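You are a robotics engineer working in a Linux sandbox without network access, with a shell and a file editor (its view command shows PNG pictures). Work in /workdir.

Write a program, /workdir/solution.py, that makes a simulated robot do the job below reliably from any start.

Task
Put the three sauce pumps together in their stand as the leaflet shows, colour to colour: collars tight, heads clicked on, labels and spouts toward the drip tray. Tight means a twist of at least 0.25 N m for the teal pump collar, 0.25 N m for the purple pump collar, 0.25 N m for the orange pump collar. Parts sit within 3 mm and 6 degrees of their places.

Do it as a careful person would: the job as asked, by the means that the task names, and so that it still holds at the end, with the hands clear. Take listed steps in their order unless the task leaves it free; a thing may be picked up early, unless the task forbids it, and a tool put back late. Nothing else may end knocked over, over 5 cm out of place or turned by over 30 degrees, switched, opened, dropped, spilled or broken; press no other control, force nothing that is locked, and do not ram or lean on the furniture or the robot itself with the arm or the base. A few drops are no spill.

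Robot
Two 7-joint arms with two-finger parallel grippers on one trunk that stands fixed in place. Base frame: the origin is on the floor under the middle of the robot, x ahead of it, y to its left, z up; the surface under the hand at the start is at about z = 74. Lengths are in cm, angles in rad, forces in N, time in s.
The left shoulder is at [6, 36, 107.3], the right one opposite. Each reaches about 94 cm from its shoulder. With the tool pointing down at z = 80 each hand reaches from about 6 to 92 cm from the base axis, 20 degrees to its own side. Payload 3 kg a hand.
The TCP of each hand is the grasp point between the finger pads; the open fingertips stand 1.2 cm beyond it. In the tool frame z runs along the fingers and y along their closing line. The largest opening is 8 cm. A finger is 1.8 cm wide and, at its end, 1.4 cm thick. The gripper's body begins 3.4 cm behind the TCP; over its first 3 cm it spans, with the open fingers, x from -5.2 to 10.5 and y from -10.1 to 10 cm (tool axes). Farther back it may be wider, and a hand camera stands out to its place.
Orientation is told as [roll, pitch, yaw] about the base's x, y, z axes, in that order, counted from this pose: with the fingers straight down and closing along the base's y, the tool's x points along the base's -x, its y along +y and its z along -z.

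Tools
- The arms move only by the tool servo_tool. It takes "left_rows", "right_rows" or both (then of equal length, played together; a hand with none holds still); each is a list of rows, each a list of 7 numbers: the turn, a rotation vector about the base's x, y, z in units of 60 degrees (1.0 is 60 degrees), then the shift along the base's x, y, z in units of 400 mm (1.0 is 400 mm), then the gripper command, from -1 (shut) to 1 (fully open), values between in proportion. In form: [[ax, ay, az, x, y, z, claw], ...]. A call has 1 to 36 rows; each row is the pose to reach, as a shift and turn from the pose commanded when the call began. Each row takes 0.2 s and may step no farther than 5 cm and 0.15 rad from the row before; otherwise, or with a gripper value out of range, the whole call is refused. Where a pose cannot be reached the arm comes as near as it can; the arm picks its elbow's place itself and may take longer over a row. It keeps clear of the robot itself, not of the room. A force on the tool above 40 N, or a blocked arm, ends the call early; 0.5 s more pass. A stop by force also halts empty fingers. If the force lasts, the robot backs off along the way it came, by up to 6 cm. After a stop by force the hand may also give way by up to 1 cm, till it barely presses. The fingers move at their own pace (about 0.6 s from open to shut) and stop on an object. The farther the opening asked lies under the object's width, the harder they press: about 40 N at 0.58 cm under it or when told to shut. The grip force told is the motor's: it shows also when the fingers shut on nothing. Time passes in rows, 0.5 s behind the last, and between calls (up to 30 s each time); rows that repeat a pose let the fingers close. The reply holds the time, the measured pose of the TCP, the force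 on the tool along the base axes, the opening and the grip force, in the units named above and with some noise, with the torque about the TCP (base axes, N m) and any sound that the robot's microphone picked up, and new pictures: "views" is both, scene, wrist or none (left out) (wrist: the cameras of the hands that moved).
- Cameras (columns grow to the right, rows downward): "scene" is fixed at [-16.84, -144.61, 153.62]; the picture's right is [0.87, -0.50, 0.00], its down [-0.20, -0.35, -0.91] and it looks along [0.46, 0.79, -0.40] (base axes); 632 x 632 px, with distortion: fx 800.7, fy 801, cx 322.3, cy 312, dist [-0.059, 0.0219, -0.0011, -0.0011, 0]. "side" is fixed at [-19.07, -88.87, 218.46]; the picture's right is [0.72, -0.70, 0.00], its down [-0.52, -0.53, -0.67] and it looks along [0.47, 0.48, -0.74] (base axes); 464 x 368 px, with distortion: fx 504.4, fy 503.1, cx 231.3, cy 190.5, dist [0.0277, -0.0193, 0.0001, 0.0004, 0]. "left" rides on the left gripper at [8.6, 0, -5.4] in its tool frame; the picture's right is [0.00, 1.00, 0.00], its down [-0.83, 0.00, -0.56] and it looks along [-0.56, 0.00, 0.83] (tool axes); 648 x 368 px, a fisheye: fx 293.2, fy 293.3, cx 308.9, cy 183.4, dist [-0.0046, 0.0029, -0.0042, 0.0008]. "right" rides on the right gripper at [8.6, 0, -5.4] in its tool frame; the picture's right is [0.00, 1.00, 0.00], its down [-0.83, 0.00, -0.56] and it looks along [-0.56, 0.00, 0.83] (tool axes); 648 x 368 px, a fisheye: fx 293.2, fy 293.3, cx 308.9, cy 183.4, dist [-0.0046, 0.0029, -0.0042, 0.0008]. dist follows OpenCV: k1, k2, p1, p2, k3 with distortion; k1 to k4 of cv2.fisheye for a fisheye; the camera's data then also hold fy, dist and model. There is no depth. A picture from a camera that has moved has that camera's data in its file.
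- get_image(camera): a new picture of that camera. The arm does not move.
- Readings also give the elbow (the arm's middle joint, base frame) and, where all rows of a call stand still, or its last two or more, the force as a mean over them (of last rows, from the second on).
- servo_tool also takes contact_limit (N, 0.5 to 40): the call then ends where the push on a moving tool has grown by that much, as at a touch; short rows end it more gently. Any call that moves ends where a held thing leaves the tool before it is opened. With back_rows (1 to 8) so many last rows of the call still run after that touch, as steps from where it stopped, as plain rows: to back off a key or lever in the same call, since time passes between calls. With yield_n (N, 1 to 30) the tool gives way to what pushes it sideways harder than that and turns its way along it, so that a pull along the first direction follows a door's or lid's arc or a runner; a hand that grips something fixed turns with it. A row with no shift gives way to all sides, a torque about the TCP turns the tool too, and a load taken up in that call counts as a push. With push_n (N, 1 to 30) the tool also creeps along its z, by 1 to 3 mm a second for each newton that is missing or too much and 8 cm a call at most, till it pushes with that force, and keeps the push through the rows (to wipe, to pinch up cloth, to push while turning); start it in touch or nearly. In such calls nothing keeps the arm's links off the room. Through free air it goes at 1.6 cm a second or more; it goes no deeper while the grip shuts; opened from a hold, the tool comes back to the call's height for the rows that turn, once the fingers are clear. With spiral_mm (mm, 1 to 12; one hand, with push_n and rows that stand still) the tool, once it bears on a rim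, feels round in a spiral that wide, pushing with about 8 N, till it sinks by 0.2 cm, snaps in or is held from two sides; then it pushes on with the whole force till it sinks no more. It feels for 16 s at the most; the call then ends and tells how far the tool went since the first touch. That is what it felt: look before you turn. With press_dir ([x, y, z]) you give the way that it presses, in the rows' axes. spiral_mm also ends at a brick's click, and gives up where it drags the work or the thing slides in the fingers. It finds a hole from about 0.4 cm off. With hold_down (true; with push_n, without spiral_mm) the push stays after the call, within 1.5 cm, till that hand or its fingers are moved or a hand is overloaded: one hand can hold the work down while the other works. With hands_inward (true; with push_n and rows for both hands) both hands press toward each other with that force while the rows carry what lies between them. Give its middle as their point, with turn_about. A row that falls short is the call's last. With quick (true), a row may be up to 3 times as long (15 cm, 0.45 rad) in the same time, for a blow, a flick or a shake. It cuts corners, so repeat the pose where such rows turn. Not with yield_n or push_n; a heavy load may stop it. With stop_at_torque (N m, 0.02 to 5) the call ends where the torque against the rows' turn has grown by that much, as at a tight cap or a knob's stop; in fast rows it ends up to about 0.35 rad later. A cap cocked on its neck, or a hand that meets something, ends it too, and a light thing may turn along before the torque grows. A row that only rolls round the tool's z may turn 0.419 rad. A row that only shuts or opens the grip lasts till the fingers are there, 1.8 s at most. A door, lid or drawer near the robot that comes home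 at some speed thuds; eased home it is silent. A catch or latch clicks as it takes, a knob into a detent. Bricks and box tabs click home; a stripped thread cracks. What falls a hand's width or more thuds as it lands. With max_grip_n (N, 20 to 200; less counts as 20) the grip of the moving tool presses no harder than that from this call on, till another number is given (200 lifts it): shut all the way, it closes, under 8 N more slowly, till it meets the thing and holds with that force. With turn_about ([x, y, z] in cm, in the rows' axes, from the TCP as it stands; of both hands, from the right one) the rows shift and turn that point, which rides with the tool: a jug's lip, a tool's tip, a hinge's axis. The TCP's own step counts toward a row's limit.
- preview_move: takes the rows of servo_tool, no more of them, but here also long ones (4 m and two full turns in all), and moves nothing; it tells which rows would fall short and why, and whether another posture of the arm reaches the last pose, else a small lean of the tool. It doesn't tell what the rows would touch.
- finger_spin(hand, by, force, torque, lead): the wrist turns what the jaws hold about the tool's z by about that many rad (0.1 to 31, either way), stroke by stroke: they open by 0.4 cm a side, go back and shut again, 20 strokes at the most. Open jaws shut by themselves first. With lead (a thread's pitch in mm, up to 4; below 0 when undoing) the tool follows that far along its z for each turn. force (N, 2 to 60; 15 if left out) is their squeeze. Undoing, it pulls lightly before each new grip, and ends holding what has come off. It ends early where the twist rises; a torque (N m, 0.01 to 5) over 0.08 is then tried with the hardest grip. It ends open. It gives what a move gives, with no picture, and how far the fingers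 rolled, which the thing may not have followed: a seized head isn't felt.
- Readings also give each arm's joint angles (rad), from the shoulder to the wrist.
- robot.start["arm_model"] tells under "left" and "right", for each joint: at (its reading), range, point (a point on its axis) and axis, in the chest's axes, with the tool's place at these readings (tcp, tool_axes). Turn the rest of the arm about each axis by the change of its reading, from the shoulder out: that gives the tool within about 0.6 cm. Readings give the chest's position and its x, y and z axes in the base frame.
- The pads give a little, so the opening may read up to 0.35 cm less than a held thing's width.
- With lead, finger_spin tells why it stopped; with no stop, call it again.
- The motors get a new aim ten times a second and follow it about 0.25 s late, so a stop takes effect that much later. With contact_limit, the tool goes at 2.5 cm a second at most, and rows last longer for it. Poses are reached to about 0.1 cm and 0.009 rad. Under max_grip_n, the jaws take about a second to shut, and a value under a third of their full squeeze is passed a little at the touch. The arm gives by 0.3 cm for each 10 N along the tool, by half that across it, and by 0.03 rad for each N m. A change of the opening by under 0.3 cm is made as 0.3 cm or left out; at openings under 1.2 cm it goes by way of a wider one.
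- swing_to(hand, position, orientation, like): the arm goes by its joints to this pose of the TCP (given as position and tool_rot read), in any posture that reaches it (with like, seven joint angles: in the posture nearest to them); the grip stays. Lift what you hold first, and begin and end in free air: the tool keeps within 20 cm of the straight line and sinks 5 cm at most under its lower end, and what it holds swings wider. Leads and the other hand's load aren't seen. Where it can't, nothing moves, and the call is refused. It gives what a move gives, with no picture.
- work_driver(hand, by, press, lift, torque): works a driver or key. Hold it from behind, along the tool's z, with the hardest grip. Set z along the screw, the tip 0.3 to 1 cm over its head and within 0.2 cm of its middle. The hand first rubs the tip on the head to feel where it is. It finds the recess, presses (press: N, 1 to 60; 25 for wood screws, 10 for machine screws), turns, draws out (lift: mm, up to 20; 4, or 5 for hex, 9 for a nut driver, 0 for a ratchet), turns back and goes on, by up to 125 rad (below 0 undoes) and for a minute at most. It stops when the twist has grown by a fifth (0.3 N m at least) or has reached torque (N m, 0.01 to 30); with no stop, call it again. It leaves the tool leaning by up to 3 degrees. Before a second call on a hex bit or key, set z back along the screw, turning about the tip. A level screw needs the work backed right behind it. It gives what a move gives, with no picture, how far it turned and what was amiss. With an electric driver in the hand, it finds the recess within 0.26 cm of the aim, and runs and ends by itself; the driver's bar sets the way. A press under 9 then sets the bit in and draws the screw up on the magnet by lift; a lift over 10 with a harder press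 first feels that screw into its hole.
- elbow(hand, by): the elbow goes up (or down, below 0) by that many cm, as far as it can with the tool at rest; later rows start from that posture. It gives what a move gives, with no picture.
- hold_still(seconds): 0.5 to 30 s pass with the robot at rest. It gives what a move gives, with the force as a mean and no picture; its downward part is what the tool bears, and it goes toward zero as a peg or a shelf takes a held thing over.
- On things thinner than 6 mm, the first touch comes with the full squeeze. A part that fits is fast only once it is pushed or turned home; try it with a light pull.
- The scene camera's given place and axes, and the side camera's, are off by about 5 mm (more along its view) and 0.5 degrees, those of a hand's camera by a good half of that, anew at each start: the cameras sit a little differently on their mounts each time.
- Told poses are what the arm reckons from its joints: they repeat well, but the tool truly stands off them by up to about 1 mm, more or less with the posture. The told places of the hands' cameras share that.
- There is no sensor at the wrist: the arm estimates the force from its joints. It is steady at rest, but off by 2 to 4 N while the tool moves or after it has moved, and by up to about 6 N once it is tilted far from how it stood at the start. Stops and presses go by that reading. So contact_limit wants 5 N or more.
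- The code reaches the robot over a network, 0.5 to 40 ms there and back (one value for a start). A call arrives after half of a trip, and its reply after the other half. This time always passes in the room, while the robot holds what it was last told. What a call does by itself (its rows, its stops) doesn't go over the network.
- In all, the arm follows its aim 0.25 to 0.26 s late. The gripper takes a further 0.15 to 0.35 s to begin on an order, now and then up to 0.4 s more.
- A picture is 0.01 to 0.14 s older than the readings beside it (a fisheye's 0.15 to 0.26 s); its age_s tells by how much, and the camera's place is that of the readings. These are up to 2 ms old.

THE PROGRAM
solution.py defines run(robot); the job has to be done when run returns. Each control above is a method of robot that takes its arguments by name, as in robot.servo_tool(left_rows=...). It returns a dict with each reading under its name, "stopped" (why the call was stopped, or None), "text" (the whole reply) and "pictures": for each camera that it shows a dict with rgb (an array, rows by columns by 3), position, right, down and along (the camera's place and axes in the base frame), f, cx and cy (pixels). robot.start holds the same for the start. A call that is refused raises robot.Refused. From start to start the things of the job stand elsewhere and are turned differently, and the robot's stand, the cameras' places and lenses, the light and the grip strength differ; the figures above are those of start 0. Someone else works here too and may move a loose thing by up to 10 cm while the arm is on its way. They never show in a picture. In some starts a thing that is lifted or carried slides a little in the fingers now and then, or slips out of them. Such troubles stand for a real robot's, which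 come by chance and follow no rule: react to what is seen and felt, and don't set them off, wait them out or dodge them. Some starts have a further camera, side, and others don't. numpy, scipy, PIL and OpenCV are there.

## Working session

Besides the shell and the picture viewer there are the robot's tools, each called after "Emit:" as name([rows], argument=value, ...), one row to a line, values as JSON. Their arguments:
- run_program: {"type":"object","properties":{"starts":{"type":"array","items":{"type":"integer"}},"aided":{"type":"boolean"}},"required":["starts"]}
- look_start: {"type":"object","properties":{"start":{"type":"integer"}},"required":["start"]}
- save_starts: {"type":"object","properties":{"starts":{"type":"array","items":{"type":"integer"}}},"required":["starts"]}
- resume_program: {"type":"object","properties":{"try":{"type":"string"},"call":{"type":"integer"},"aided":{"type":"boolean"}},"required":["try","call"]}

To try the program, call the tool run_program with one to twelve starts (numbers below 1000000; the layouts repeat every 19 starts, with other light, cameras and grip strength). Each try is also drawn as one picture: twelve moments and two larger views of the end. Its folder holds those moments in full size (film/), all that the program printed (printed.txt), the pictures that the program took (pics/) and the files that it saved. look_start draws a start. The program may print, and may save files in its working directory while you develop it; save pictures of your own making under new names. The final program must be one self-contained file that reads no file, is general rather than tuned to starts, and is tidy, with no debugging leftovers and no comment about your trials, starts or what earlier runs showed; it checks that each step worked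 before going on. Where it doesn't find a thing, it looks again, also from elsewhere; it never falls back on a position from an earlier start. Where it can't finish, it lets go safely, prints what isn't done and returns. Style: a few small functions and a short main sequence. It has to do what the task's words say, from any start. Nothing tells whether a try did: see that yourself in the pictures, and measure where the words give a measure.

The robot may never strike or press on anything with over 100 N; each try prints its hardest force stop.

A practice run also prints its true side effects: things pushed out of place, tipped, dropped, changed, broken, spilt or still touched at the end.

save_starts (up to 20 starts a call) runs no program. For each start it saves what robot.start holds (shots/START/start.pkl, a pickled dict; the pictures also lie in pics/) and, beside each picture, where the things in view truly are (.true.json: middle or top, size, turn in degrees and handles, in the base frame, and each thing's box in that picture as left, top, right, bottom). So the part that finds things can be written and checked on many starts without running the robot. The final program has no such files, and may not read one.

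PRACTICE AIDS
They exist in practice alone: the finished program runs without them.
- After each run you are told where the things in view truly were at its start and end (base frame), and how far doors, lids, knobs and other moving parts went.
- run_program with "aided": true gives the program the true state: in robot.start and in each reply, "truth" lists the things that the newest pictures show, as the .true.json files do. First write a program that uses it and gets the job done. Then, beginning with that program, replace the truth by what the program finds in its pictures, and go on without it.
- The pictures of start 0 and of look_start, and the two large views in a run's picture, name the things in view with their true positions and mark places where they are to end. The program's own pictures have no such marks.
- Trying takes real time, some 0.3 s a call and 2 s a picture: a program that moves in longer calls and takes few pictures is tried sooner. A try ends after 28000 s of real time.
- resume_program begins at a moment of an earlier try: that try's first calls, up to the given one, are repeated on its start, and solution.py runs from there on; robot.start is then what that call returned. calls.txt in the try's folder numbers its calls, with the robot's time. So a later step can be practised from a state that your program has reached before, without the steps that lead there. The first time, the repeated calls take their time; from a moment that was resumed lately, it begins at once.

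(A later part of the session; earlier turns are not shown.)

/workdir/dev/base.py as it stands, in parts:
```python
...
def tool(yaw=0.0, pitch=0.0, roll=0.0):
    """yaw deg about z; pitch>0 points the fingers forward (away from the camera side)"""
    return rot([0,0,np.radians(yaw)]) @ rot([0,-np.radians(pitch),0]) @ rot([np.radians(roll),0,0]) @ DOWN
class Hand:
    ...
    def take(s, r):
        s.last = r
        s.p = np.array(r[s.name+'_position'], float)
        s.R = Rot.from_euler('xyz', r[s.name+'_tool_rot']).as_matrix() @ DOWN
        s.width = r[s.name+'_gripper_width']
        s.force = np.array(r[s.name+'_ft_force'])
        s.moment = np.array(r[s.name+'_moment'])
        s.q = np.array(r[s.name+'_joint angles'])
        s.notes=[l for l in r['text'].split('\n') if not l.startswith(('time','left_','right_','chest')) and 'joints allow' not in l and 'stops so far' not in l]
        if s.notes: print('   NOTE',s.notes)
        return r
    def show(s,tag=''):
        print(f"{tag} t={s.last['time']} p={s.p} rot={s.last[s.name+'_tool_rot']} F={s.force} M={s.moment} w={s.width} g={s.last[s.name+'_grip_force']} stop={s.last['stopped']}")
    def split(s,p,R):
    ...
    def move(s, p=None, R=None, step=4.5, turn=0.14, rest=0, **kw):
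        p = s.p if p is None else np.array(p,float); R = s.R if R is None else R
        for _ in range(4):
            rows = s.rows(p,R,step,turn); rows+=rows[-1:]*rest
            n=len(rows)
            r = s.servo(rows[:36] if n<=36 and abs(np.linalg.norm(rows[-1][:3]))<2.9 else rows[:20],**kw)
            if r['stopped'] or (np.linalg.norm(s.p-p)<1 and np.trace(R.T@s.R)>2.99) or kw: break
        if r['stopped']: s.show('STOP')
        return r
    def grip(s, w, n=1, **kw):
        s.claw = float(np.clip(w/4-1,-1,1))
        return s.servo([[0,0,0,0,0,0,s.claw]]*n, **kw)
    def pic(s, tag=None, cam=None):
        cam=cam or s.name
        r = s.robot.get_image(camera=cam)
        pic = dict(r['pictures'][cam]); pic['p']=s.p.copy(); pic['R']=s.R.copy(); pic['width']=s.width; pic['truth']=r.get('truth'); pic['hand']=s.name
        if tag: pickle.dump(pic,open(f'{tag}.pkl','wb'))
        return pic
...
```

View /workdir/tmp/a.png

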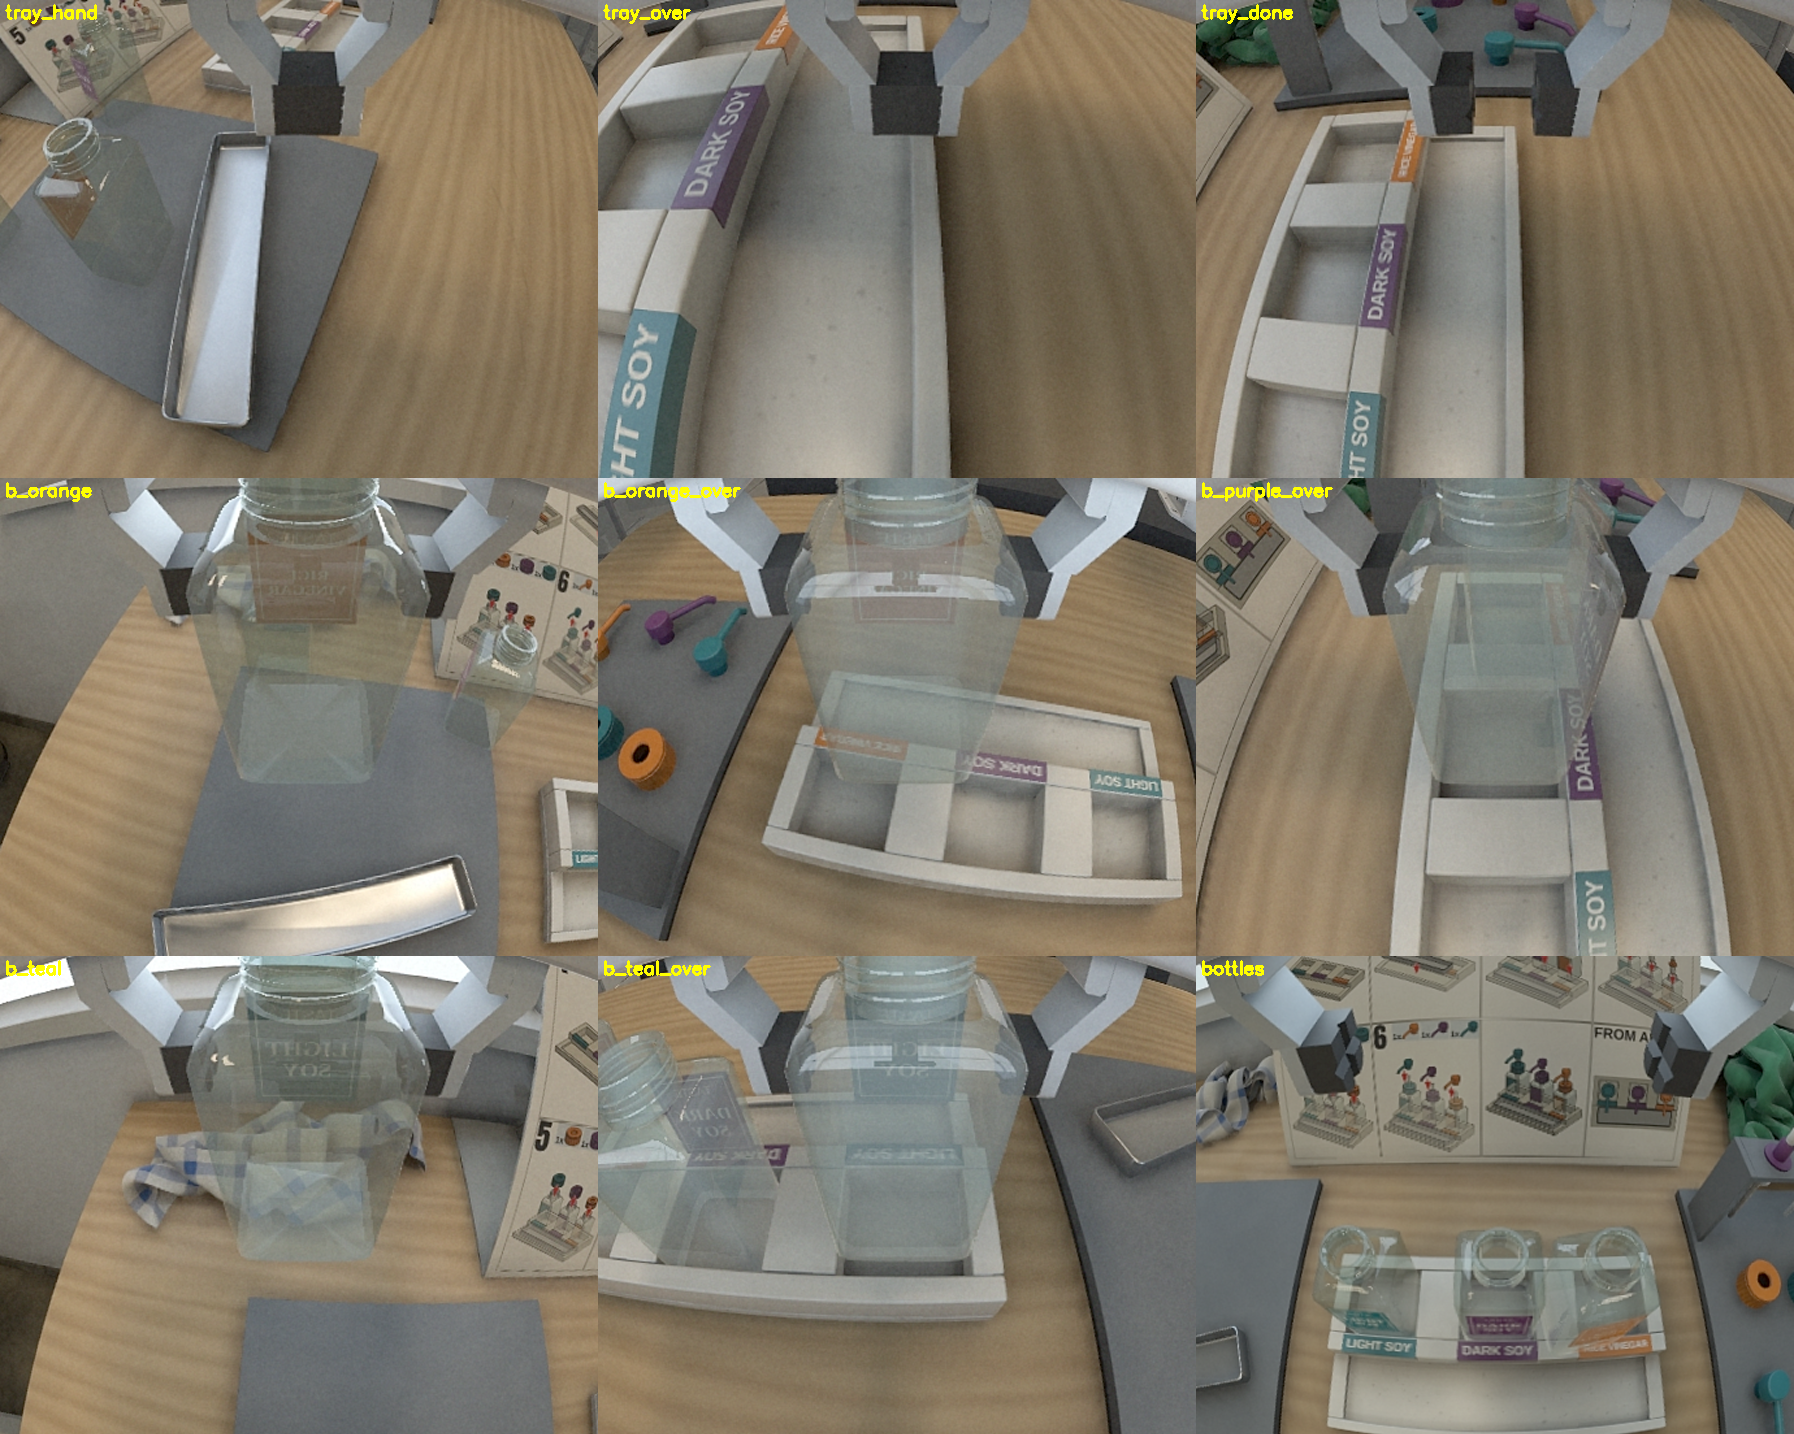

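```bash
cd /workdir; cut -c1-260 runs/007_start0/printed.txt | grep -v "^STOP" | head -60; cat runs/007_start0/calls.txt | tail -3
```

```text
at tray t=5.9 p=[54.23 24.49 77.31] rot=[-0.002, 0.0, -1.204] F=[-1.   0.1  0.5] M=[0.11 0.05 0.03] w=1.99 g=0.1 stop=None
gripped t=7.1 p=[54.24 24.49 77.28] rot=[-0.002, 0.0, -1.204] F=[-1.  -0.1  0.6] M=[0.11 0.07 0.05] w=0.0 g=30.5 stop=None
lifted t=8.8 p=[54.29 24.52 91.18] rot=[0.002, -0.002, -1.205] F=[ 0.3 -2.  -0.6] M=[ 0.29  0.12 -0.07] w=0.0 g=30.6 stop=None
over bay t=13.2 p=[61.11 -8.98 78.54] rot=[-0.002, -0.002, -1.571] F=[ 1.2 -1.8  0.4] M=[ 0.13  0.4  -0.01] w=0.0 g=30.4 stop=None
   NOTE ["stopped in row 13 (left hand): the force on the tool changed by as much as was asked; the commanded pose now lies on the row's line, as far along as the tool got"]
down t=16.3 p=[61.12 -8.99 76.73] rot=[-0.002, -0.002, -1.571] F=[ 1.2 -0.9  0.3] M=[0.01 0.23 0.14] w=0.0 g=30.9 stop=stopped in row 13 (left hand): the force on the tool changed by as much as was asked; the commanded pose now lies on the row's line, as far a
open t=17.2 p=[61.12 -8.99 76.73] rot=[-0.002, -0.002, -1.571] F=[ 1.2 -0.8  0.3] M=[-0.01  0.23  0.14] w=1.61 g=0.0 stop=None
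bottle gripped t=27.9 p=[67.31 24.09 82.95] rot=[0.0, 0.001, 0.182] F=[ 0.1 -0.2  0.3] M=[0.07 0.04 0.05] w=5.18 g=39.9 stop=None
lifted t=29.6 p=[67.26 24.1  97.06] rot=[0.0, -0.002, 0.171] F=[-0.1 -0.6 -1.4] M=[0.09 0.15 0.02] w=5.18 g=40.2 stop=None
   NOTE ['left hand out of reach, approached as far as the arm can: row 22 (row 22: the arm is stretched; short by 1.6 cm and 0.122 rad)']
   NOTE ['left hand out of reach, approached as far as the arm can: row 1 (row 1: the arm is stretched; short by 1.6 cm and 0.122 rad)']
   NOTE ['left hand out of reach, approached as far as the arm can: row 1 (row 1: the arm is stretched; short by 1.6 cm and 0.122 rad)']
   NOTE ['left hand out of reach, approached as far as the arm can: row 1 (row 1: the arm is stretched; short by 1.6 cm and 0.122 rad)']
   NOTE ['left hand out of reach, approached as far as the arm can: row 1 (row 1: the arm is stretched; short by 3.0 cm and 0.087 rad)']
   NOTE ['left hand out of reach, approached as far as the arm can: row 1 (row 1: the arm is stretched; short by 2.5 cm and 0.07 rad)']
   NOTE ['left hand out of reach, approached as far as the arm can: row 1 (row 1: the arm is stretched; short by 2.3 cm and 0.07 rad)']
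   NOTE ['left hand out of reach, approached as far as the arm can: row 1 (row 1: the arm is stretched; short by 3.9 cm and 0.122 rad)']
   NOTE ['left hand out of reach, approached as far as the arm can: row 1 (row 1: the arm is stretched; short by 3.9 cm and 0.105 rad)']
   NOTE ['left hand out of reach, approached as far as the arm can: row 1 (row 1: the arm is stretched; short by 3.2 cm and 0.087 rad)']
   NOTE ['left hand out of reach, approached as far as the arm can: row 1 (row 1: the arm is stretched; short by 3.2 cm and 0.087 rad)']
   NOTE ['left hand out of reach, approached as far as the arm can: row 1 (row 1: the arm is stretched; short by 3.2 cm and 0.087 rad)']
over t=43.7 p=[ 69.   -14.51  91.24] rot=[0.005, 0.009, -2.96] F=[ 0.4 -1.  -1.4] M=[0.18 0.24 0.01] w=5.18 g=40.1 stop=None
   NOTE ['left hand out of reach, approached as far as the arm can: row 5 (row 5: the arm is stretched; short by 0.4 cm and 0.0 rad)']
down t=45.2 p=[ 68.97 -14.71  90.1 ] rot=[0.005, 0.007, -2.979] F=[-0.8 -0.8 -1.9] M=[0.14 0.08 0.1 ] w=5.18 g=39.5 stop=None
   NOTE ['left hand out of reach, approached as far as the arm can: row 2 (row 2: the arm is stretched; short by 4.0 cm and 0.0 rad)']
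   NOTE ['left hand out of reach, approached as far as the arm can: row 1 (row 1: the arm is stretched; short by 3.0 cm and 0.0 rad)']
   NOTE ['left hand out of reach, approached as far as the arm can: row 1 (row 1: the arm is stretched; short by 2.6 cm and 0.0 rad)']
   NOTE ['left hand out of reach, approached as far as the arm can: row 1 (row 1: the arm is stretched; short by 2.2 cm and 0.0 rad)']
   NOTE ['left hand out of reach, approached as far as the arm can: row 1 (row 1: the arm is stretched; short by 1.0 cm and 0.0 rad)']
   NOTE ['left hand out of reach, approached as far as the arm can: row 1 (row 1: the arm is stretched; short by 0.6 cm and 0.0 rad)']
bottle gripped t=58.0 p=[79.69 10.48 83.  ] rot=[-0.004, 0.0, 2.843] F=[-1.2  0.  -0.6] M=[-0.18 -0.17  0.05] w=5.18 g=40.2 stop=None
lifted t=59.7 p=[79.71 10.5  96.96] rot=[-0.004, -0.002, 2.841] F=[ 0.1 -0.5 -2.1] M=[ 0.17  0.07 -0.11] w=5.18 g=39.9 stop=None
over t=65.6 p=[70.09 -9.02 85.51] rot=[-0.003, -0.004, -1.573] F=[ 0.5 -0.2 -0.8] M=[-0.04  0.24  0.1 ] w=5.18 g=40.4 stop=None
   NOTE ["stopped in row 11 (left hand): the force on the tool changed by as much as was asked; the commanded pose now lies on the row's line, as far along as the tool got"]
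down t=68.4 p=[70.14 -9.02 83.24] rot=[-0.002, -0.01, -1.574] F=[-0.3  0.1 -0.8] M=[-0.09  0.07  0.16] w=5.18 g=40.2 stop=stopped in row 11 (left hand): the force on the tool changed by as much as was asked; the commanded pose now lies on the row's line, as fa
bottle gripped t=78.9 p=[81.59 28.61 82.91] rot=[0.002, -0.003, 0.07] F=[ 0.4 -0.8 -0.2] M=[0.09 0.27 0.03] w=5.18 g=40.0 stop=None
lifted t=80.7 p=[81.55 28.61 97.03] rot=[0.0, -0.003, 0.07] F=[ 0.   1.  -2.2] M=[-0.18  0.14  0.05] w=5.18 g=39.8 stop=None
over t=89.1 p=[70.07 -0.53 85.39] rot=[0.002, -0.009, 3.14] F=[-0.1 -0.6 -1.4] M=[0.08 0.07 0.19] w=5.18 g=40.1 stop=None
   NOTE ["stopped in row 12 (left hand): the force on the tool changed by as much as was asked; the commanded pose now lies on the row's line, as far along as the tool got"]
down t=92.1 p=[70.19 -0.49 82.72] rot=[0.003, -0.004, 3.138] F=[-0.1 -0.2 -0.3] M=[ 0.19  0.18 -0.04] w=5.18 g=40.0 stop=stopped in row 12 (left hand): the force on the tool changed by as much as was asked; the commanded pose now lies on the row's line, as far
[{'name': 'teal tasting bottle', 'centre': [70.2, -0.5, 80.4], 'size': [5.2, 5.2, 10.8], 'yaw': -90.0, 'tilt': 0, 'foot_top_z': [75.0, 85.8]}, {'name': 'teal pump tube', 'centre': [77.8, -46.8, 82.8], 'size': [2.8, 2.8, 12.8], 'yaw': 90.0, 'tilt': 0, 'foot_top
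74 103.2 s servo_tool
75 103.2 s get_image
76 103.2 s get_image
```

```bash
cd /workdir; sed -i "s/stop={s.last\['stopped'\]}/stop={str(s.last['stopped'])[:16]}/; s/print('   NOTE',s.notes)/print('   NOTE',[n[:250] for n in s.notes])/; s/        if r\['stopped'\]: s.show('STOP')/        pass/" dev/base.py
cat > dev/ex5.py <<'EOF'
def run(robot):
    L,H = Hand(robot,'left'),Hand(robot,'right')
    T={}
    def upd(h,tag=None):
        for t in h.pic(tag)['truth']: T[t['name']]=t
    upd(H)
    C=lambda n:np.array(T[n]['centre'])
    Z=np.array([0,0,1.])
    S=C('pump stand'); S[2]=74
    P={c:S+[3.1,y,0] for c,y in (('teal',8.5),('purple',0),('orange',-8.5))}
    g=C('orange tasting bottle')+Z*2.35; R=tool(T['orange tasting bottle']['yaw']+90)
    H.move([*g[:2],98],R); H.move(g+Z*5,R); H.move(g,R,step=1.5); H.grip(0); H.show('bottle gripped'); H.move(g+Z*1.5,R)
    R=tool(); g=P['orange']+Z*(1+7.75); H.move(g+Z*3,R,rest=2); H.pic('b_over'); H.move(g-Z*0.6,R,step=0.3,contact_limit=8); H.show('down'); H.grip(6.2); H.move(H.p+Z*14)
    for c,pitch,yaw in (('orange',0,0),('purple',10,25),('teal',20,30)):
        n=c+' pump tube'; R=tool(0,pitch); H.claw=-0.1
        H.move(C(n)+Z*12,R,rest=2); upd(H)
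        g=C(n)+Z*(86.85-82.8+pitch*0.01)
        H.move(g+Z*5,R);H.move(g,R,step=1.5,rest=1); H.grip(0,max_grip_n=20); H.show('tube gripped')
        H.move(g+Z*11,R,step=2,rest=2); H.show('lifted'); upd(H,f't_{c}'); print(T[n])
        R=tool(yaw,pitch); g=P[c]+Z*(11.8+g[2]-85.2)
        H.move(g+Z*11,R); H.move(g+Z*10,R,rest=2); upd(H,f't_{c}_over'); print(T[n])
        H.move(g+Z*3.5,R,step=1.5); H.move(g-Z*0.4,R,step=0.4,contact_limit=6); H.show('down'); H.grip(3); H.move(H.p+Z*7,rest=2); upd(H,f't_{c}_done'); print(T[n])
    c='orange'; n=c+' pump collar'; R=tool(); H.claw=0.4
    H.move(C(n)+Z*20,R); H.move(C(n)+Z*8,R,rest=2); upd(H)
    g=C(n)+Z*1.4; H.move(g+Z*3,R); H.move(g,R,step=1,rest=1); H.grip(0,max_grip_n=30); H.show('collar gripped')
    H.move(g+Z*18,R,rest=2); upd(H,'c_hand'); print(T[n])
    g=P[c]+Z*(11.8+2.4); H.move(g+Z*7,R); H.move(g+Z*5,R,rest=2); H.show('over'); upd(H,'c_over'); print(T[n],T[c+' pump tube'],T[c+' tasting bottle'])
    H.move(g-Z*2,R,step=0.3,contact_limit=6); H.show('down'); upd(H,'c_down'); print(T[n])
    for k in range(3):
        r=H.take(robot.finger_spin(hand='right',by=6.0,force=20,torque=0.35,lead=3.0)); H.show('spun'); upd(H,f'c_spun{k}'); print(T[n],T[c+' tasting bottle'],T['pump stand'])
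        if 'twist' in ' '.join(H.notes) and 'rose' in ' '.join(H.notes): break
    print([k for k in r])
EOF
cat dev/base.py dev/ex5.py > solution.py
```

```text
(no output)
```

Emit:
resume_program(try="007_start0", call=74, aided=true)

```text
start 0: the program ran to its end; ended at 222 s after 77 calls; force stops 3, the hardest at 55 N; side effects: none; picture: runs/008_start0/film.png
truly, at the start (base frame, cm): teal tasting bottle middle [81.6, 28.6, 80.6], turned 94.0 degrees; teal pump tube middle [77.8, -46.8, 82.8], turned 90.0 degrees; purple tasting bottle middle [79.7, 10.5, 80.6], turned 163.0 degrees; purple pump tube middle [77.8, -31.2, 82.8], turned 90.0 degrees; orange tasting bottle middle [67.3, 24.1, 80.6], turned 100.0 degrees; orange pump tube middle [77.8, -39.0, 82.8], turned 90.0 degrees; steel drip tray middle [56.4, 25.3, 76.0], turned 111.0 degrees; teal pump collar middle [69.8, -39.0, 76.2], turned 90.0 degrees; teal pump head middle [58.9, -31.2, 76.5], turned -90.0 degrees; purple pump collar middle [67.7, -47.4, 76.2], turned 146.0 degrees; purple pump head middle [56.8, -37.5, 76.5], turned -132.0 degrees; orange pump collar middle [70.7, -32.5, 76.2], turned 126.0 degrees; orange pump head middle [59.0, -46.8, 76.5], turned -90.0 degrees; grey bottle board middle [68.1, 20.5, 74.6], turned -89.0 degrees; grey parts board middle [67.3, -39.0, 79.6], turned -90.0 degrees; pump stand middle [67.0, -9.0, 75.5], turned -90.0 degrees
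truly, at the end (base frame, cm): teal tasting bottle middle [70.1, -0.5, 80.4], turned -90.0 degrees; teal pump tube middle [70.2, -0.5, 83.4], turned 137.0 degrees; purple tasting bottle middle [70.2, -9.0, 80.4], turned -90.0 degrees; purple pump tube middle [70.0, -9.0, 83.4], turned 103.0 degrees; orange tasting bottle middle [70.4, -20.3, 79.6], turned 130.0 degrees; orange pump tube middle [77.8, -25.2, 77.0], turned -50.0 degrees; steel drip tray middle [60.6, 21.9, 76.0], turned 111.0 degrees; teal pump collar middle [69.9, -39.0, 76.2], turned 90.0 degrees; teal pump head middle [59.1, -31.1, 76.5], turned -90.0 degrees; purple pump collar middle [67.8, -47.3, 76.2], turned 146.0 degrees; purple pump head middle [56.8, -37.4, 76.5], turned -132.0 degrees; orange pump collar middle [68.8, -17.0, 83.2], turned 19.0 degrees; orange pump head middle [59.0, -46.7, 76.5], turned -90.0 degrees; pump stand middle [67.0, -9.0, 75.5], turned -90.0 degrees; grey parts board middle [67.4, -38.9, 79.6], turned -90.0 degrees; pump leaflet middle [94.8, -7.4, 87.3], turned -90.0 degrees
e': [70.2, -17.5, 85.0], 'size': [4.0, 3.9, 2.0], 'yaw': 126.0, 'tilt': 0, 'foot_top_z': [84.0, 86.0]}
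   NOTE ['fingers rolled: 1.92', 'strokes: 2', 'stopped: the grip shut on nothing']
spun t=218.3 p=[ 70.21 -17.27  86.23] rot=[0.003, 0.009, 1.22] F=[-0.7 -0.8  0.8] M=[ 0.17 -0.22  0.05] w=0.0 g=23.4 stop=the grip shut on
{'name': 'orange pump collar', 'centre': [68.8, -17.0, 83.2], 'size': [4.0, 3.9, 2.0], 'yaw': 19.0, 'tilt': 0, 'foot_top_z': [82.2, 84.2]} {'name': 'orange tasting bottle', 'centre': [70.4, -20.3, 79.6], 'size': [5.2, 5.2, 10.8], 'yaw': 130.0, 'tilt': 90, 'foot_top_z': [77.0, 82.2]} {'name': 'pump stand', 'centre': [67.0, -9.0, 75.5], 'size': [25.0, 13.8, 3.0], 'yaw': -90.0, 'tilt': 0, 'foot_top_z': [74.0, 77.0]}
   NOTE ['fingers rolled: 0.0', 'strokes: 0', 'stopped: the jaws are shut, and hold nothing']
spun t=220.3 p=[ 70.21 -17.27  86.23] rot=[0.003, 0.009, 1.22] F=[-0.7 -0.9  0.7] M=[ 0.17 -0.22  0.06] w=0.0 g=23.7 stop=the jaws are shu
{'name': 'orange pump collar', 'centre': [68.8, -17.0, 83.2], 'size': [4.0, 3.9, 2.0], 'yaw': 19.0, 'tilt': 0, 'foot_top_z': [82.2, 84.2]} {'name': 'orange tasting bottle', 'centre': [70.4, -20.3, 79.6], 'size': [5.2, 5.2, 10.8], 'yaw': 130.0, 'tilt': 90, 'foot_top_z': [77.0, 82.2]} {'name': 'pump stand', 'centre': [67.0, -9.0, 75.5], 'size': [25.0, 13.8, 3.0], 'yaw': -90.0, 'tilt': 0, 'foot_top_z': [74.0, 77.0]}
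   NOTE ['fingers rolled: 0.0', 'strokes: 0', 'stopped: the jaws are shut, and hold nothing']
spun t=222.4 p=[ 70.21 -17.28  86.23] rot=[0.003, 0.009, 1.22] F=[-0.7 -0.9  0.9] M=[ 0.17 -0.22  0.06] w=0.0 g=23.0 stop=the jaws are shu
{'name': 'orange pump collar', 'centre': [68.8, -17.0, 83.2], 'size': [4.0, 3.9, 2.0], 'yaw': 19.0, 'tilt': 0, 'foot_top_z': [82.2, 84.2]} {'name': 'orange tasting bottle', 'centre': [70.4, -20.3, 79.6], 'size': [5.2, 5.2, 10.8], 'yaw': 130.0, 'tilt': 90, 'foot_top_z': [77.0, 82.2]} {'name': 'pump stand', 'centre': [67.0, -9.0, 75.5], 'size': [25.0, 13.8, 3.0], 'yaw': -90.0, 'tilt': 0, 'foot_top_z': [74.0, 77.0]}
['stopped', 'text', 'time', 'left_position', 'left_tool_rot', 'left_ft_force', 'left_mean force', 'left_moment', 'left_gripper_width', 'left_grip_force', 'left_joint angles', 'left_elbow', 'right_position', 'right_tool_rot', 'right_ft_force', 'right_mean force', 'right_moment', 'right_gripper_width', 'right_grip_force', 'right_joint angles', 'right_elbow', 'chest position', 'chest axes', 'stops so far', 'fingers rolled', 'strokes', 'truth', 'pictures']
```

```bash
cd /workdir; ls runs; cut -c1-420 runs/008*/printed.txt | sed "s/'size': \[[^]]*\], //g; s/'name': //g" | head -60
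```

```text
002_start7
003_start0
004_start0
005_start0
006_start0
007_start0
008_start0
   NOTE ['stopped in row 4 (right hand): the force on the tool passed its limit at 41 N (the readings are from after the stop); the commanded pose is now the measured one']
bottle gripped t=108.3 p=[ 69.4  -14.59  86.93] rot=[0.043, -0.023, 0.169] F=[ 0.  -0.5  5.7] M=[ 0.    0.15 -0.05] w=4.93 g=39.7 stop=None
   NOTE ['stopped in row 2 (right hand): the force on the tool passed its limit at 48 N (the readings are from after the stop); the commanded pose is now the measured one']
   NOTE ["stopped in row 3 (right hand): the force on the tool changed by as much as was asked; the commanded pose now lies on the row's line, as far along as the tool got"]
down t=112.4 p=[ 70.32 -16.98  86.75] rot=[0.017, -0.002, 0.007] F=[ 0.  -1.6  2.3] M=[ 0.24  0.02 -0.01] w=4.93 g=40.0 stop=stopped in row 3
tube gripped t=121.6 p=[ 77.8  -38.95  86.8 ] rot=[0.0, 0.002, 0.0] F=[-0.4 -1.1  0.7] M=[ 0.06 -0.2   0.09] w=1.29 g=18.0 stop=None
lifted t=123.7 p=[ 77.76 -39.01  97.87] rot=[0.0, 0.002, 0.0] F=[-1.  -0.6  0.5] M=[ 0.09  0.02 -0.02] w=1.29 g=18.3 stop=None
{'orange pump tube', 'centre': [77.8, -39.1, 93.9], 'yaw': 90.0, 'tilt': 0, 'foot_top_z': [87.5, 100.3]}
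{'orange pump tube', 'centre': [70.3, -17.6, 94.1], 'yaw': 90.0, 'tilt': 3, 'foot_top_z': [87.6, 100.6]}
   NOTE ['stopped in row 1 (right hand): the force on the tool passed its limit at 55 N (the readings are from after the stop); the commanded pose is now the measured one']
   NOTE ["stopped in row 3 (right hand): the force on the tool changed by as much as was asked; the commanded pose now lies on the row's line, as far along as the tool got"]
down t=130.0 p=[ 70.55 -17.66  92.37] rot=[0.007, 0.0, 0.003] F=[ 0.4 -1.3  3. ] M=[ 0.18 -0.04  0.1 ] w=1.29 g=18.5 stop=stopped in row 3
{'orange pump tube', 'centre': [77.3, -23.8, 81.4], 'yaw': 33.0, 'tilt': 107, 'foot_top_z': [77.6, 85.1]}
tube gripped t=138.5 p=[ 77.87 -31.2   86.91] rot=[0.003, -0.175, 0.004] F=[-0.9 -0.1 -0.7] M=[-0.02 -0.12  0.12] w=1.29 g=19.0 stop=None
lifted t=140.6 p=[ 77.79 -31.2   97.96] rot=[-0.004, -0.173, 0.004] F=[ 0.5 -0.6 -1.4] M=[ 0.   -0.09  0.  ] w=1.29 g=18.8 stop=None
{'purple pump tube', 'centre': [77.7, -31.3, 93.9], 'yaw': 90.0, 'tilt': 1, 'foot_top_z': [87.5, 100.3]}
{'purple pump tube', 'centre': [70.1, -9.1, 93.5], 'yaw': 115.0, 'tilt': 1, 'foot_top_z': [87.1, 99.9]}
   NOTE ["stopped in row 10 (right hand): the force on the tool changed by as much as was asked; the commanded pose now lies on the row's line, as far along as the tool got"]
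down t=148.2 p=[70.15 -9.06 87.48] rot=[-0.002, -0.178, 0.44] F=[-0.1 -0.1  0.6] M=[-0.08 -0.18  0.04] w=1.29 g=19.1 stop=stopped in row 1
{'purple pump tube', 'centre': [70.1, -9.1, 83.4], 'yaw': 115.0, 'tilt': 0, 'foot_top_z': [77.0, 89.8]}
tube gripped t=157.6 p=[ 77.85 -46.76  87.03] rot=[0.003, -0.351, -0.009] F=[ 0.3 -1.7 -0.8] M=[ 0.17 -0.26  0.26] w=1.29 g=18.4 stop=None
lifted t=159.7 p=[ 77.77 -46.8   98.06] rot=[0.004, -0.353, 0.0] F=[-0.8 -0.6 -1.4] M=[ 0.11 -0.07  0.04] w=1.29 g=18.8 stop=None
{'teal pump tube', 'centre': [77.8, -46.9, 93.9], 'yaw': 91.0, 'tilt': 0, 'foot_top_z': [87.5, 100.3]}
{'teal pump tube', 'centre': [70.1, -0.6, 93.4], 'yaw': 139.0, 'tilt': 0, 'foot_top_z': [87.0, 99.8]}
   NOTE ["stopped in row 10 (right hand): the force on the tool changed by as much as was asked; the commanded pose now lies on the row's line, as far along as the tool got"]
down t=167.9 p=[70.11 -0.45 87.65] rot=[-0.004, -0.35, 0.525] F=[ 0.  -0.7  0.2] M=[0.08 0.07 0.11] w=1.26 g=18.1 stop=stopped in row 1
{'teal pump tube', 'centre': [70.1, -0.5, 83.4], 'yaw': 138.0, 'tilt': 0, 'foot_top_z': [77.0, 89.8]}
collar gripped t=177.8 p=[ 70.72 -32.52  77.53] rot=[0.002, -0.004, 0.002] F=[-0.5 -1.2  1.4] M=[0.14 0.05 0.06] w=3.85 g=27.4 stop=None
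{'orange pump collar', 'centre': [70.7, -32.5, 94.3], 'yaw': 127.0, 'tilt': 1, 'foot_top_z': [93.3, 95.3]}
over t=182.2 p=[ 70.11 -17.47  93.16] rot=[0.004, 0.003, -0.002] F=[-0.2 -1.7 -0.1] M=[0.17 0.03 0.02] w=3.85 g=27.5 stop=None
{'orange pump collar', 'centre': [70.1, -17.5, 91.9], 'yaw': 126.0, 'tilt': 1, 'foot_top_z': [90.8, 92.9]} {'orange pump tube', 'centre': [77.4, -25.0, 77.2], 'yaw': -50.0, 'tilt': 117, 'foot_top_z': [72.7, 81.6]} {'orange tasting bottle', 'centre': [70.5, -20.3, 79.6], 'yaw': 122.0, 'tilt': 90, 'foot_top_z': [77.0, 8
down t=187.6 p=[ 70.17 -17.47  86.33] rot=[0.005, -0.003, 0.002] F=[-1.7 -2.2  4. ] M=[ 0.57 -0.18 -0.02] w=3.85 g=27.5 stop=None
{'orange pump collar', 'centre': [70.2, -17.5, 85.0], 'yaw': 126.0, 'tilt': 0, 'foot_top_z': [84.0, 86.0]}
   NOTE ['fingers rolled: 1.92', 'strokes: 2', 'stopped: the grip shut on nothing']
spun t=218.3 p=[ 70.21 -17.27  86.23] rot=[0.003, 0.009, 1.22] F=[-0.7 -0.8  0.8] M=[ 0.17 -0.22  0.05] w=0.0 g=23.4 stop=the grip shut on
{'orange pump collar', 'centre': [68.8, -17.0, 83.2], 'yaw': 19.0, 'tilt': 0, 'foot_top_z': [82.2, 84.2]} {'orange tasting bottle', 'centre': [70.4, -20.3, 79.6], 'yaw': 130.0, 'tilt': 90, 'foot_top_z': [77.0, 82.2]} {'pump stand', 'centre': [67.0, -9.0, 75.5], 'yaw': -90.0, 'tilt': 0, 'foot_top_z': [74.0, 77.0]}
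   NOTE ['fingers rolled: 0.0', 'strokes: 0', 'stopped: the jaws are shut, and hold nothing']
spun t=220.3 p=[ 70.21 -17.27  86.23] rot=[0.003, 0.009, 1.22] F=[-0.7 -0.9  0.7] M=[ 0.17 -0.22  0.06] w=0.0 g=23.7 stop=the jaws are shu
{'orange pump collar', 'centre': [68.8, -17.0, 83.2], 'yaw': 19.0, 'tilt': 0, 'foot_top_z': [82.2, 84.2]} {'orange tasting bottle', 'centre': [70.4, -20.3, 79.6], 'yaw': 130.0, 'tilt': 90, 'foot_top_z': [77.0, 82.2]} {'pump stand', 'centre': [67.0, -9.0, 75.5], 'yaw': -90.0, 'tilt': 0, 'foot_top_z': [74.0, 77.0]}
   NOTE ['fingers rolled: 0.0', 'strokes: 0', 'stopped: the jaws are shut, and hold nothing']
spun t=222.4 p=[ 70.21 -17.28  86.23] rot=[0.003, 0.009, 1.22] F=[-0.7 -0.9  0.9] M=[ 0.17 -0.22  0.06] w=0.0 g=23.0 stop=the jaws are shu
{'orange pump collar', 'centre': [68.8, -17.0, 83.2], 'yaw': 19.0, 'tilt': 0, 'foot_top_z': [82.2, 84.2]} {'orange tasting bottle', 'centre': [70.4, -20.3, 79.6], 'yaw': 130.0, 'tilt': 90, 'foot_top_z': [77.0, 82.2]} {'pump stand', 'centre': [67.0, -9.0, 75.5], 'yaw': -90.0, 'tilt': 0, 'foot_top_z': [74.0, 77.0]}
['stopped', 'text', 'time', 'left_position', 'left_tool_rot', 'left_ft_force', 'left_mean force', 'left_moment', 'left_gripper_width', 'left_grip_force', 'left_joint angles', 'left_elbow', 'right_position', 'right_tool_rot', 'right_ft_force', 'right_mean force', 'right_moment', 'right_gripper_width', 'right_grip_force', 'right_joint angles', 'right_elbow', 'chest position', 'chest axes', 'stops so far', 'fingers roll
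```

```bash
cd /workdir; awk '$2>165 && $2<176' runs/008_start0/calls.txt
cat > dev/ex6.py <<'EOF'
def run(robot):
    L,H = Hand(robot,'left'),Hand(robot,'right')
    T={}
    def upd(h,tag=None):
        for t in h.pic(tag)['truth']: T[t['name']]=t
    def pr(*ns): print('   ',[(n,T[n]['centre'],T[n]['yaw'],T[n]['tilt']) for n in ns])
    upd(H)
    C=lambda n:np.array(T[n]['centre'])
    Z=np.array([0,0,1.])
    S=np.array([67,-9,74.])
    P={c:S+[3.1,y,0] for c,y in (('teal',8.5),('purple',0),('orange',-8.5))}
    H.move([62,-38,98],tool()); upd(H)
    for c in ('purple','teal'):
        n=c+' pump collar'; R=tool(); H.claw=0.4
        H.move(C(n)+Z*20,R); H.move(C(n)+Z*8,R,rest=2); upd(H)
        g=C(n)+Z*1.4; H.move(g+Z*3,R); H.move(g,R,step=1,rest=1); H.grip(0,max_grip_n=30); H.show('collar gripped')
        H.move(g+Z*18,R,rest=2); upd(H,'c_hand'+c); pr(n)
        g=P[c]+Z*(11.8+2.4); H.move(g+Z*7,R); H.move(g+Z*5,R,rest=2); H.show('over'); upd(H,'c_over'+c); pr(n,c+' pump tube',c+' tasting bottle')
        H.move(g-Z*2,R,step=0.3,contact_limit=6); H.show('down'); upd(H,'c_down'+c); pr(n,c+' pump tube')
        for k in range(5):
            r=H.take(robot.finger_spin(hand='right',by=4.0 if c=='purple' else 20,force=20,torque=0.35,lead=3.0)); H.show('spun'); upd(H,f'c_spun{c}{k}'); pr(n,c+' tasting bottle',c+' pump tube','pump stand')
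            if r['stopped']: break
        H.claw=0.4; H.move(H.p+Z*7); H.move(H.p,tool())
EOF
cat dev/base.py dev/ex6.py > solution.py
```

```text
128 165.2 s servo_tool
129 167.9 s servo_tool
130 169.0 s servo_tool
131 170.3 s servo_tool
132 170.3 s get_image
133 172.5 s servo_tool
134 174.0 s servo_tool
135 174.0 s get_image
136 174.8 s servo_tool
```

Emit:
resume_program(try="008_start0", call=131, aided=true)

```text
start 0: the program ran to its end; ended at 388 s after 45 calls; force stops 3, the hardest at 54 N; side effects: none; picture: runs/009_start0/film.png
truly, at the start (base frame, cm): teal tasting bottle middle [81.6, 28.6, 80.6], turned 94.0 degrees; teal pump tube middle [77.8, -46.8, 82.8], turned 90.0 degrees; purple tasting bottle middle [79.7, 10.5, 80.6], turned 163.0 degrees; purple pump tube middle [77.8, -31.2, 82.8], turned 90.0 degrees; orange tasting bottle middle [67.3, 24.1, 80.6], turned 100.0 degrees; orange pump tube middle [77.8, -39.0, 82.8], turned 90.0 degrees; steel drip tray middle [56.4, 25.3, 76.0], turned 111.0 degrees; teal pump collar middle [69.8, -39.0, 76.2], turned 90.0 degrees; teal pump head middle [58.9, -31.2, 76.5], turned -90.0 degrees; purple pump collar middle [67.7, -47.4, 76.2], turned 146.0 degrees; purple pump head middle [56.8, -37.5, 76.5], turned -132.0 degrees; orange pump collar middle [70.7, -32.5, 76.2], turned 126.0 degrees; orange pump head middle [59.0, -46.8, 76.5], turned -90.0 degrees; grey bottle board middle [68.1, 20.5, 74.6], turned -89.0 degrees; grey parts board middle [67.3, -39.0, 79.6], turned -90.0 degrees; pump stand middle [67.0, -9.0, 75.5], turned -90.0 degrees
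truly, at the end (base frame, cm): teal tasting bottle middle [70.1, -0.5, 80.4], turned -88.0 degrees; teal pump tube middle [70.1, -0.4, 83.4], turned 121.0 degrees; purple tasting bottle middle [70.1, -9.0, 80.4], turned -90.0 degrees; purple pump tube middle [70.2, -9.0, 83.4], turned 116.0 degrees; orange tasting bottle middle [72.0, -19.1, 80.4], turned -110.0 degrees; orange pump tube middle [77.5, -23.3, 81.3], turned 10.0 degrees; steel drip tray middle [60.6, 21.9, 76.0], turned 111.0 degrees; teal pump collar middle [70.1, -0.5, 85.4], turned -101.0 degrees; teal pump head middle [58.9, -31.2, 76.5], turned -90.0 degrees; purple pump collar middle [70.1, -9.0, 85.4], turned -46.0 degrees; purple pump head middle [56.8, -37.5, 76.5], turned -132.0 degrees; orange pump collar middle [70.7, -32.5, 76.2], turned 126.0 degrees; orange pump head middle [59.0, -46.8, 76.5], turned -90.0 degrees; pump stand middle [67.0, -9.0, 75.5], turned -90.0 degrees; pump leaflet middle [94.8, -7.4, 87.3], turned -90.0 degrees; grey bottle board middle [68.1, 20.5, 74.6], turned -89.0 degrees
007, -0.002, 0.609] F=[-0.1 -1.6  0.6] M=[ 0.22 -0.03  0.02] w=6.05 g=0.1 stop=None
    [('purple pump collar', [70.1, -9.0, 85.6], 179.0, 0), ('purple tasting bottle', [70.1, -9.0, 80.4], -91.0, 0), ('purple pump tube', [70.2, -9.0, 83.4], 114.0, 0), ('pump stand', [67.0, -9.0, 75.5], -90.0, 0)]
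   NOTE ['fingers rolled: 3.997', 'strokes: 3']
spun t=276.1 p=[70.05 -9.02 86.81] rot=[0.009, 0.005, -0.232] F=[-0.7 -0.8  0.3] M=[-0.06 -0.02  0.04] w=5.98 g=0.0 stop=None
    [('purple pump collar', [70.1, -9.0, 85.4], -42.0, 0), ('purple tasting bottle', [70.1, -9.0, 80.4], -91.0, 0), ('purple pump tube', [70.2, -9.0, 83.4], 114.0, 0), ('pump stand', [67.0, -9.0, 75.5], -90.0, 0)]
   NOTE ['fingers rolled: 0.035', 'strokes: 2', 'stopped: the twist at the wrist rose to the torque asked for']
spun t=289.7 p=[70.03 -8.96 86.81] rot=[0.007, 0.004, -0.436] F=[ 0.5 -0.8 -0.6] M=[ 0.11  0.17 -0.05] w=5.92 g=0.1 stop=the twist at the
    [('purple pump collar', [70.1, -9.0, 85.4], -46.0, 0), ('purple tasting bottle', [70.1, -9.0, 80.4], -90.0, 0), ('purple pump tube', [70.2, -9.0, 83.4], 116.0, 0), ('pump stand', [67.0, -9.0, 75.5], -90.0, 0)]
collar gripped t=301.2 p=[ 69.73 -39.01  77.41] rot=[0.0, 0.0, 0.007] F=[-0.8 -0.9 -0.3] M=[ 0.07 -0.2  -0.03] w=3.95 g=27.8 stop=None
    [('teal pump collar', [69.9, -39.0, 94.5], 89.0, 0)]
over t=306.7 p=[70.13 -0.44 93.16] rot=[0.0, 0.002, -0.005] F=[-0.7 -1.3 -0.6] M=[ 0.14 -0.08 -0.08] w=3.95 g=27.4 stop=None
    [('teal pump collar', [70.2, -0.4, 92.0], 89.0, 0), ('teal pump tube', [70.1, -0.3, 83.4], 121.0, 0), ('teal tasting bottle', [70.2, -0.5, 80.4], -90.0, 0)]
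   NOTE ["stopped in row 23 (right hand): the force on the tool changed by as much as was asked; the commanded pose now lies on the row's line, as far along as the tool got"]
down t=311.8 p=[70.11 -0.53 87.32] rot=[0.0, 0.002, 0.004] F=[-0.2 -0.9 -0.6] M=[-0.01 -0.12  0.01] w=3.95 g=27.8 stop=stopped in row 2
    [('teal pump collar', [70.2, -0.5, 86.1], 90.0, 0), ('teal pump tube', [70.2, -0.5, 83.4], 120.0, 0)]
   NOTE ['fingers rolled: 15.935', 'strokes: 7', 'stopped: the twist at the wrist rose to the torque asked for']
spun t=385.6 p=[70.09 -0.51 86.59] rot=[0.012, 0.003, 0.41] F=[ 0.3 -1.7 -0.8] M=[0.2  0.1  0.01] w=6.02 g=0.1 stop=the twist at the
    [('teal pump collar', [70.1, -0.5, 85.4], -101.0, 0), ('teal tasting bottle', [70.1, -0.5, 80.4], -88.0, 0), ('teal pump tube', [70.1, -0.4, 83.4], 121.0, 0), ('pump stand', [67.0, -9.0, 75.5], -90.0, 0)]
```

```bash
cd /workdir; cut -c1-300 runs/009*/printed.txt | head -28; awk '{print}' runs/009*/calls.txt | tail -22 | tr '\n' ';'
```

```text
collar gripped t=179.8 p=[ 67.72 -47.46  77.65] rot=[0.003, 0.005, 0.0] F=[-0.9 -1.  -1.5] M=[ 0.03 -0.01 -0.03] w=3.92 g=28.2 stop=None
    [('purple pump collar', [67.7, -47.4, 94.2], 146.0, 1)]
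over t=185.0 p=[70.09 -9.   93.17] rot=[0.002, 0.003, 0.005] F=[ 0.  -0.9  0.5] M=[-0.05 -0.14  0.05] w=3.92 g=27.8 stop=None
    [('purple pump collar', [70.1, -9.0, 91.8], 146.0, 0), ('purple pump tube', [70.1, -8.9, 83.4], 115.0, 0), ('purple tasting bottle', [70.1, -9.0, 80.4], -90.0, 0)]
   NOTE ["stopped in row 21 (right hand): the force on the tool changed by as much as was asked; the commanded pose now lies on the row's line, as far along as the tool got"]
down t=189.8 p=[70.12 -9.   87.55] rot=[0.0, -0.002, -0.004] F=[-1.5 -0.5  0.9] M=[ 0.2  -0.31 -0.06] w=3.92 g=28.0 stop=stopped in row 2
    [('purple pump collar', [70.2, -9.0, 86.1], 146.0, 0), ('purple pump tube', [70.2, -9.0, 83.4], 116.0, 0)]
   NOTE ['fingers rolled: 3.997', 'strokes: 3']
spun t=208.6 p=[70.1  -8.96 87.36] rot=[0.003, 0.004, -0.843] F=[-0.7 -1.3 -1.2] M=[ 0.12 -0.15  0.01] w=6.05 g=0.0 stop=None
    [('purple pump collar', [70.1, -9.0, 85.9], -83.0, 0), ('purple tasting bottle', [70.1, -9.0, 80.4], -91.0, 0), ('purple pump tube', [70.1, -9.0, 83.4], 114.0, 0), ('pump stand', [67.0, -9.0, 75.5], -90.0, 0)]
   NOTE ['fingers rolled: 3.997', 'strokes: 2']
spun t=227.5 p=[70.08 -8.91 87.13] rot=[0.004, 0.005, -1.682] F=[-1.4 -0.6  0.4] M=[ 0.12 -0.24  0.01] w=6.05 g=0.1 stop=None
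    [('purple pump collar', [70.1, -9.0, 85.7], 48.0, 0), ('purple tasting bottle', [70.1, -9.0, 80.4], -92.0, 0), ('purple pump tube', [70.1, -9.0, 83.4], 114.0, 0), ('pump stand', [67.0, -9.0, 75.5], -90.0, 0)]
   NOTE ['fingers rolled: 3.997', 'strokes: 3']
spun t=256.4 p=[70.06 -8.93 86.95] rot=[0.007, -0.002, 0.609] F=[-0.1 -1.6  0.6] M=[ 0.22 -0.03  0.02] w=6.05 g=0.1 stop=None
    [('purple pump collar', [70.1, -9.0, 85.6], 179.0, 0), ('purple tasting bottle', [70.1, -9.0, 80.4], -91.0, 0), ('purple pump tube', [70.2, -9.0, 83.4], 114.0, 0), ('pump stand', [67.0, -9.0, 75.5], -90.0, 0)]
   NOTE ['fingers rolled: 3.997', 'strokes: 3']
spun t=276.1 p=[70.05 -9.02 86.81] rot=[0.009, 0.005, -0.232] F=[-0.7 -0.8  0.3] M=[-0.06 -0.02  0.04] w=5.98 g=0.0 stop=None
    [('purple pump collar', [70.1, -9.0, 85.4], -42.0, 0), ('purple tasting bottle', [70.1, -9.0, 80.4], -91.0, 0), ('purple pump tube', [70.2, -9.0, 83.4], 114.0, 0), ('pump stand', [67.0, -9.0, 75.5], -90.0, 0)]
   NOTE ['fingers rolled: 0.035', 'strokes: 2', 'stopped: the twist at the wrist rose to the torque asked for']
spun t=289.7 p=[70.03 -8.96 86.81] rot=[0.007, 0.004, -0.436] F=[ 0.5 -0.8 -0.6] M=[ 0.11  0.17 -0.05] w=5.92 g=0.1 stop=the twist at the
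    [('purple pump collar', [70.1, -9.0, 85.4], -46.0, 0), ('purple tasting bottle', [70.1, -9.0, 80.4], -90.0, 0), ('purple pump tube', [70.2, -9.0, 83.4], 116.0, 0), ('pump stand', [67.0, -9.0, 75.5], -90.0, 0)]
collar gripped t=301.2 p=[ 69.73 -39.01  77.41] rot=[0.0, 0.0, 0.007] F=[-0.8 -0.9 -0.3] M=[ 0.07 -0.2  -0.03] w=3.95 g=27.8 stop=None
    [('teal pump collar', [69.9, -39.0, 94.5], 89.0, 0)]
over t=306.7 p=[70.13 -0.44 93.16] rot=[0.0, 0.002, -0.005] F=[-0.7 -1.3 -0.6] M=[ 0.14 -0.08 -0.08] w=3.95 g=27.4 stop=None
    [('teal pump collar', [70.2, -0.4, 92.0], 89.0, 0), ('teal pump tube', [70.1, -0.3, 83.4], 121.0, 0), ('teal tasting bottle', [70.2, -0.5, 80.4], -90.0, 0)]
   NOTE ["stopped in row 23 (right hand): the force on the tool changed by as much as was asked; the commanded pose now lies on the row's line, as far along as the tool got"]
down t=311.8 p=[70.11 -0.53 87.32] rot=[0.0, 0.002, 0.004] F=[-0.2 -0.9 -0.6] M=[-0.01 -0.12  0.01] w=3.95 g=27.8 stop=stopped in row 2
155 276.1 s get_image;156 289.7 s finger_spin;157 289.7 s get_image;158 291.1 s servo_tool;159 292.5 s servo_tool;160 295.2 s servo_tool;161 297.4 s servo_tool;162 297.5 s get_image;163 298.2 s servo_tool;164 299.7 s servo_tool;165 301.2 s servo_tool;166 303.2 s servo_tool;167 303.2 s get_image;168 305.5 s servo_tool;169 306.7 s servo_tool;170 306.7 s get_image;171 311.8 s servo_tool;172 311.9 s get_image;173 385.6 s finger_spin;174 385.7 s get_image;175 387.1 s servo_tool;176 388.4 s servo_tool;
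```

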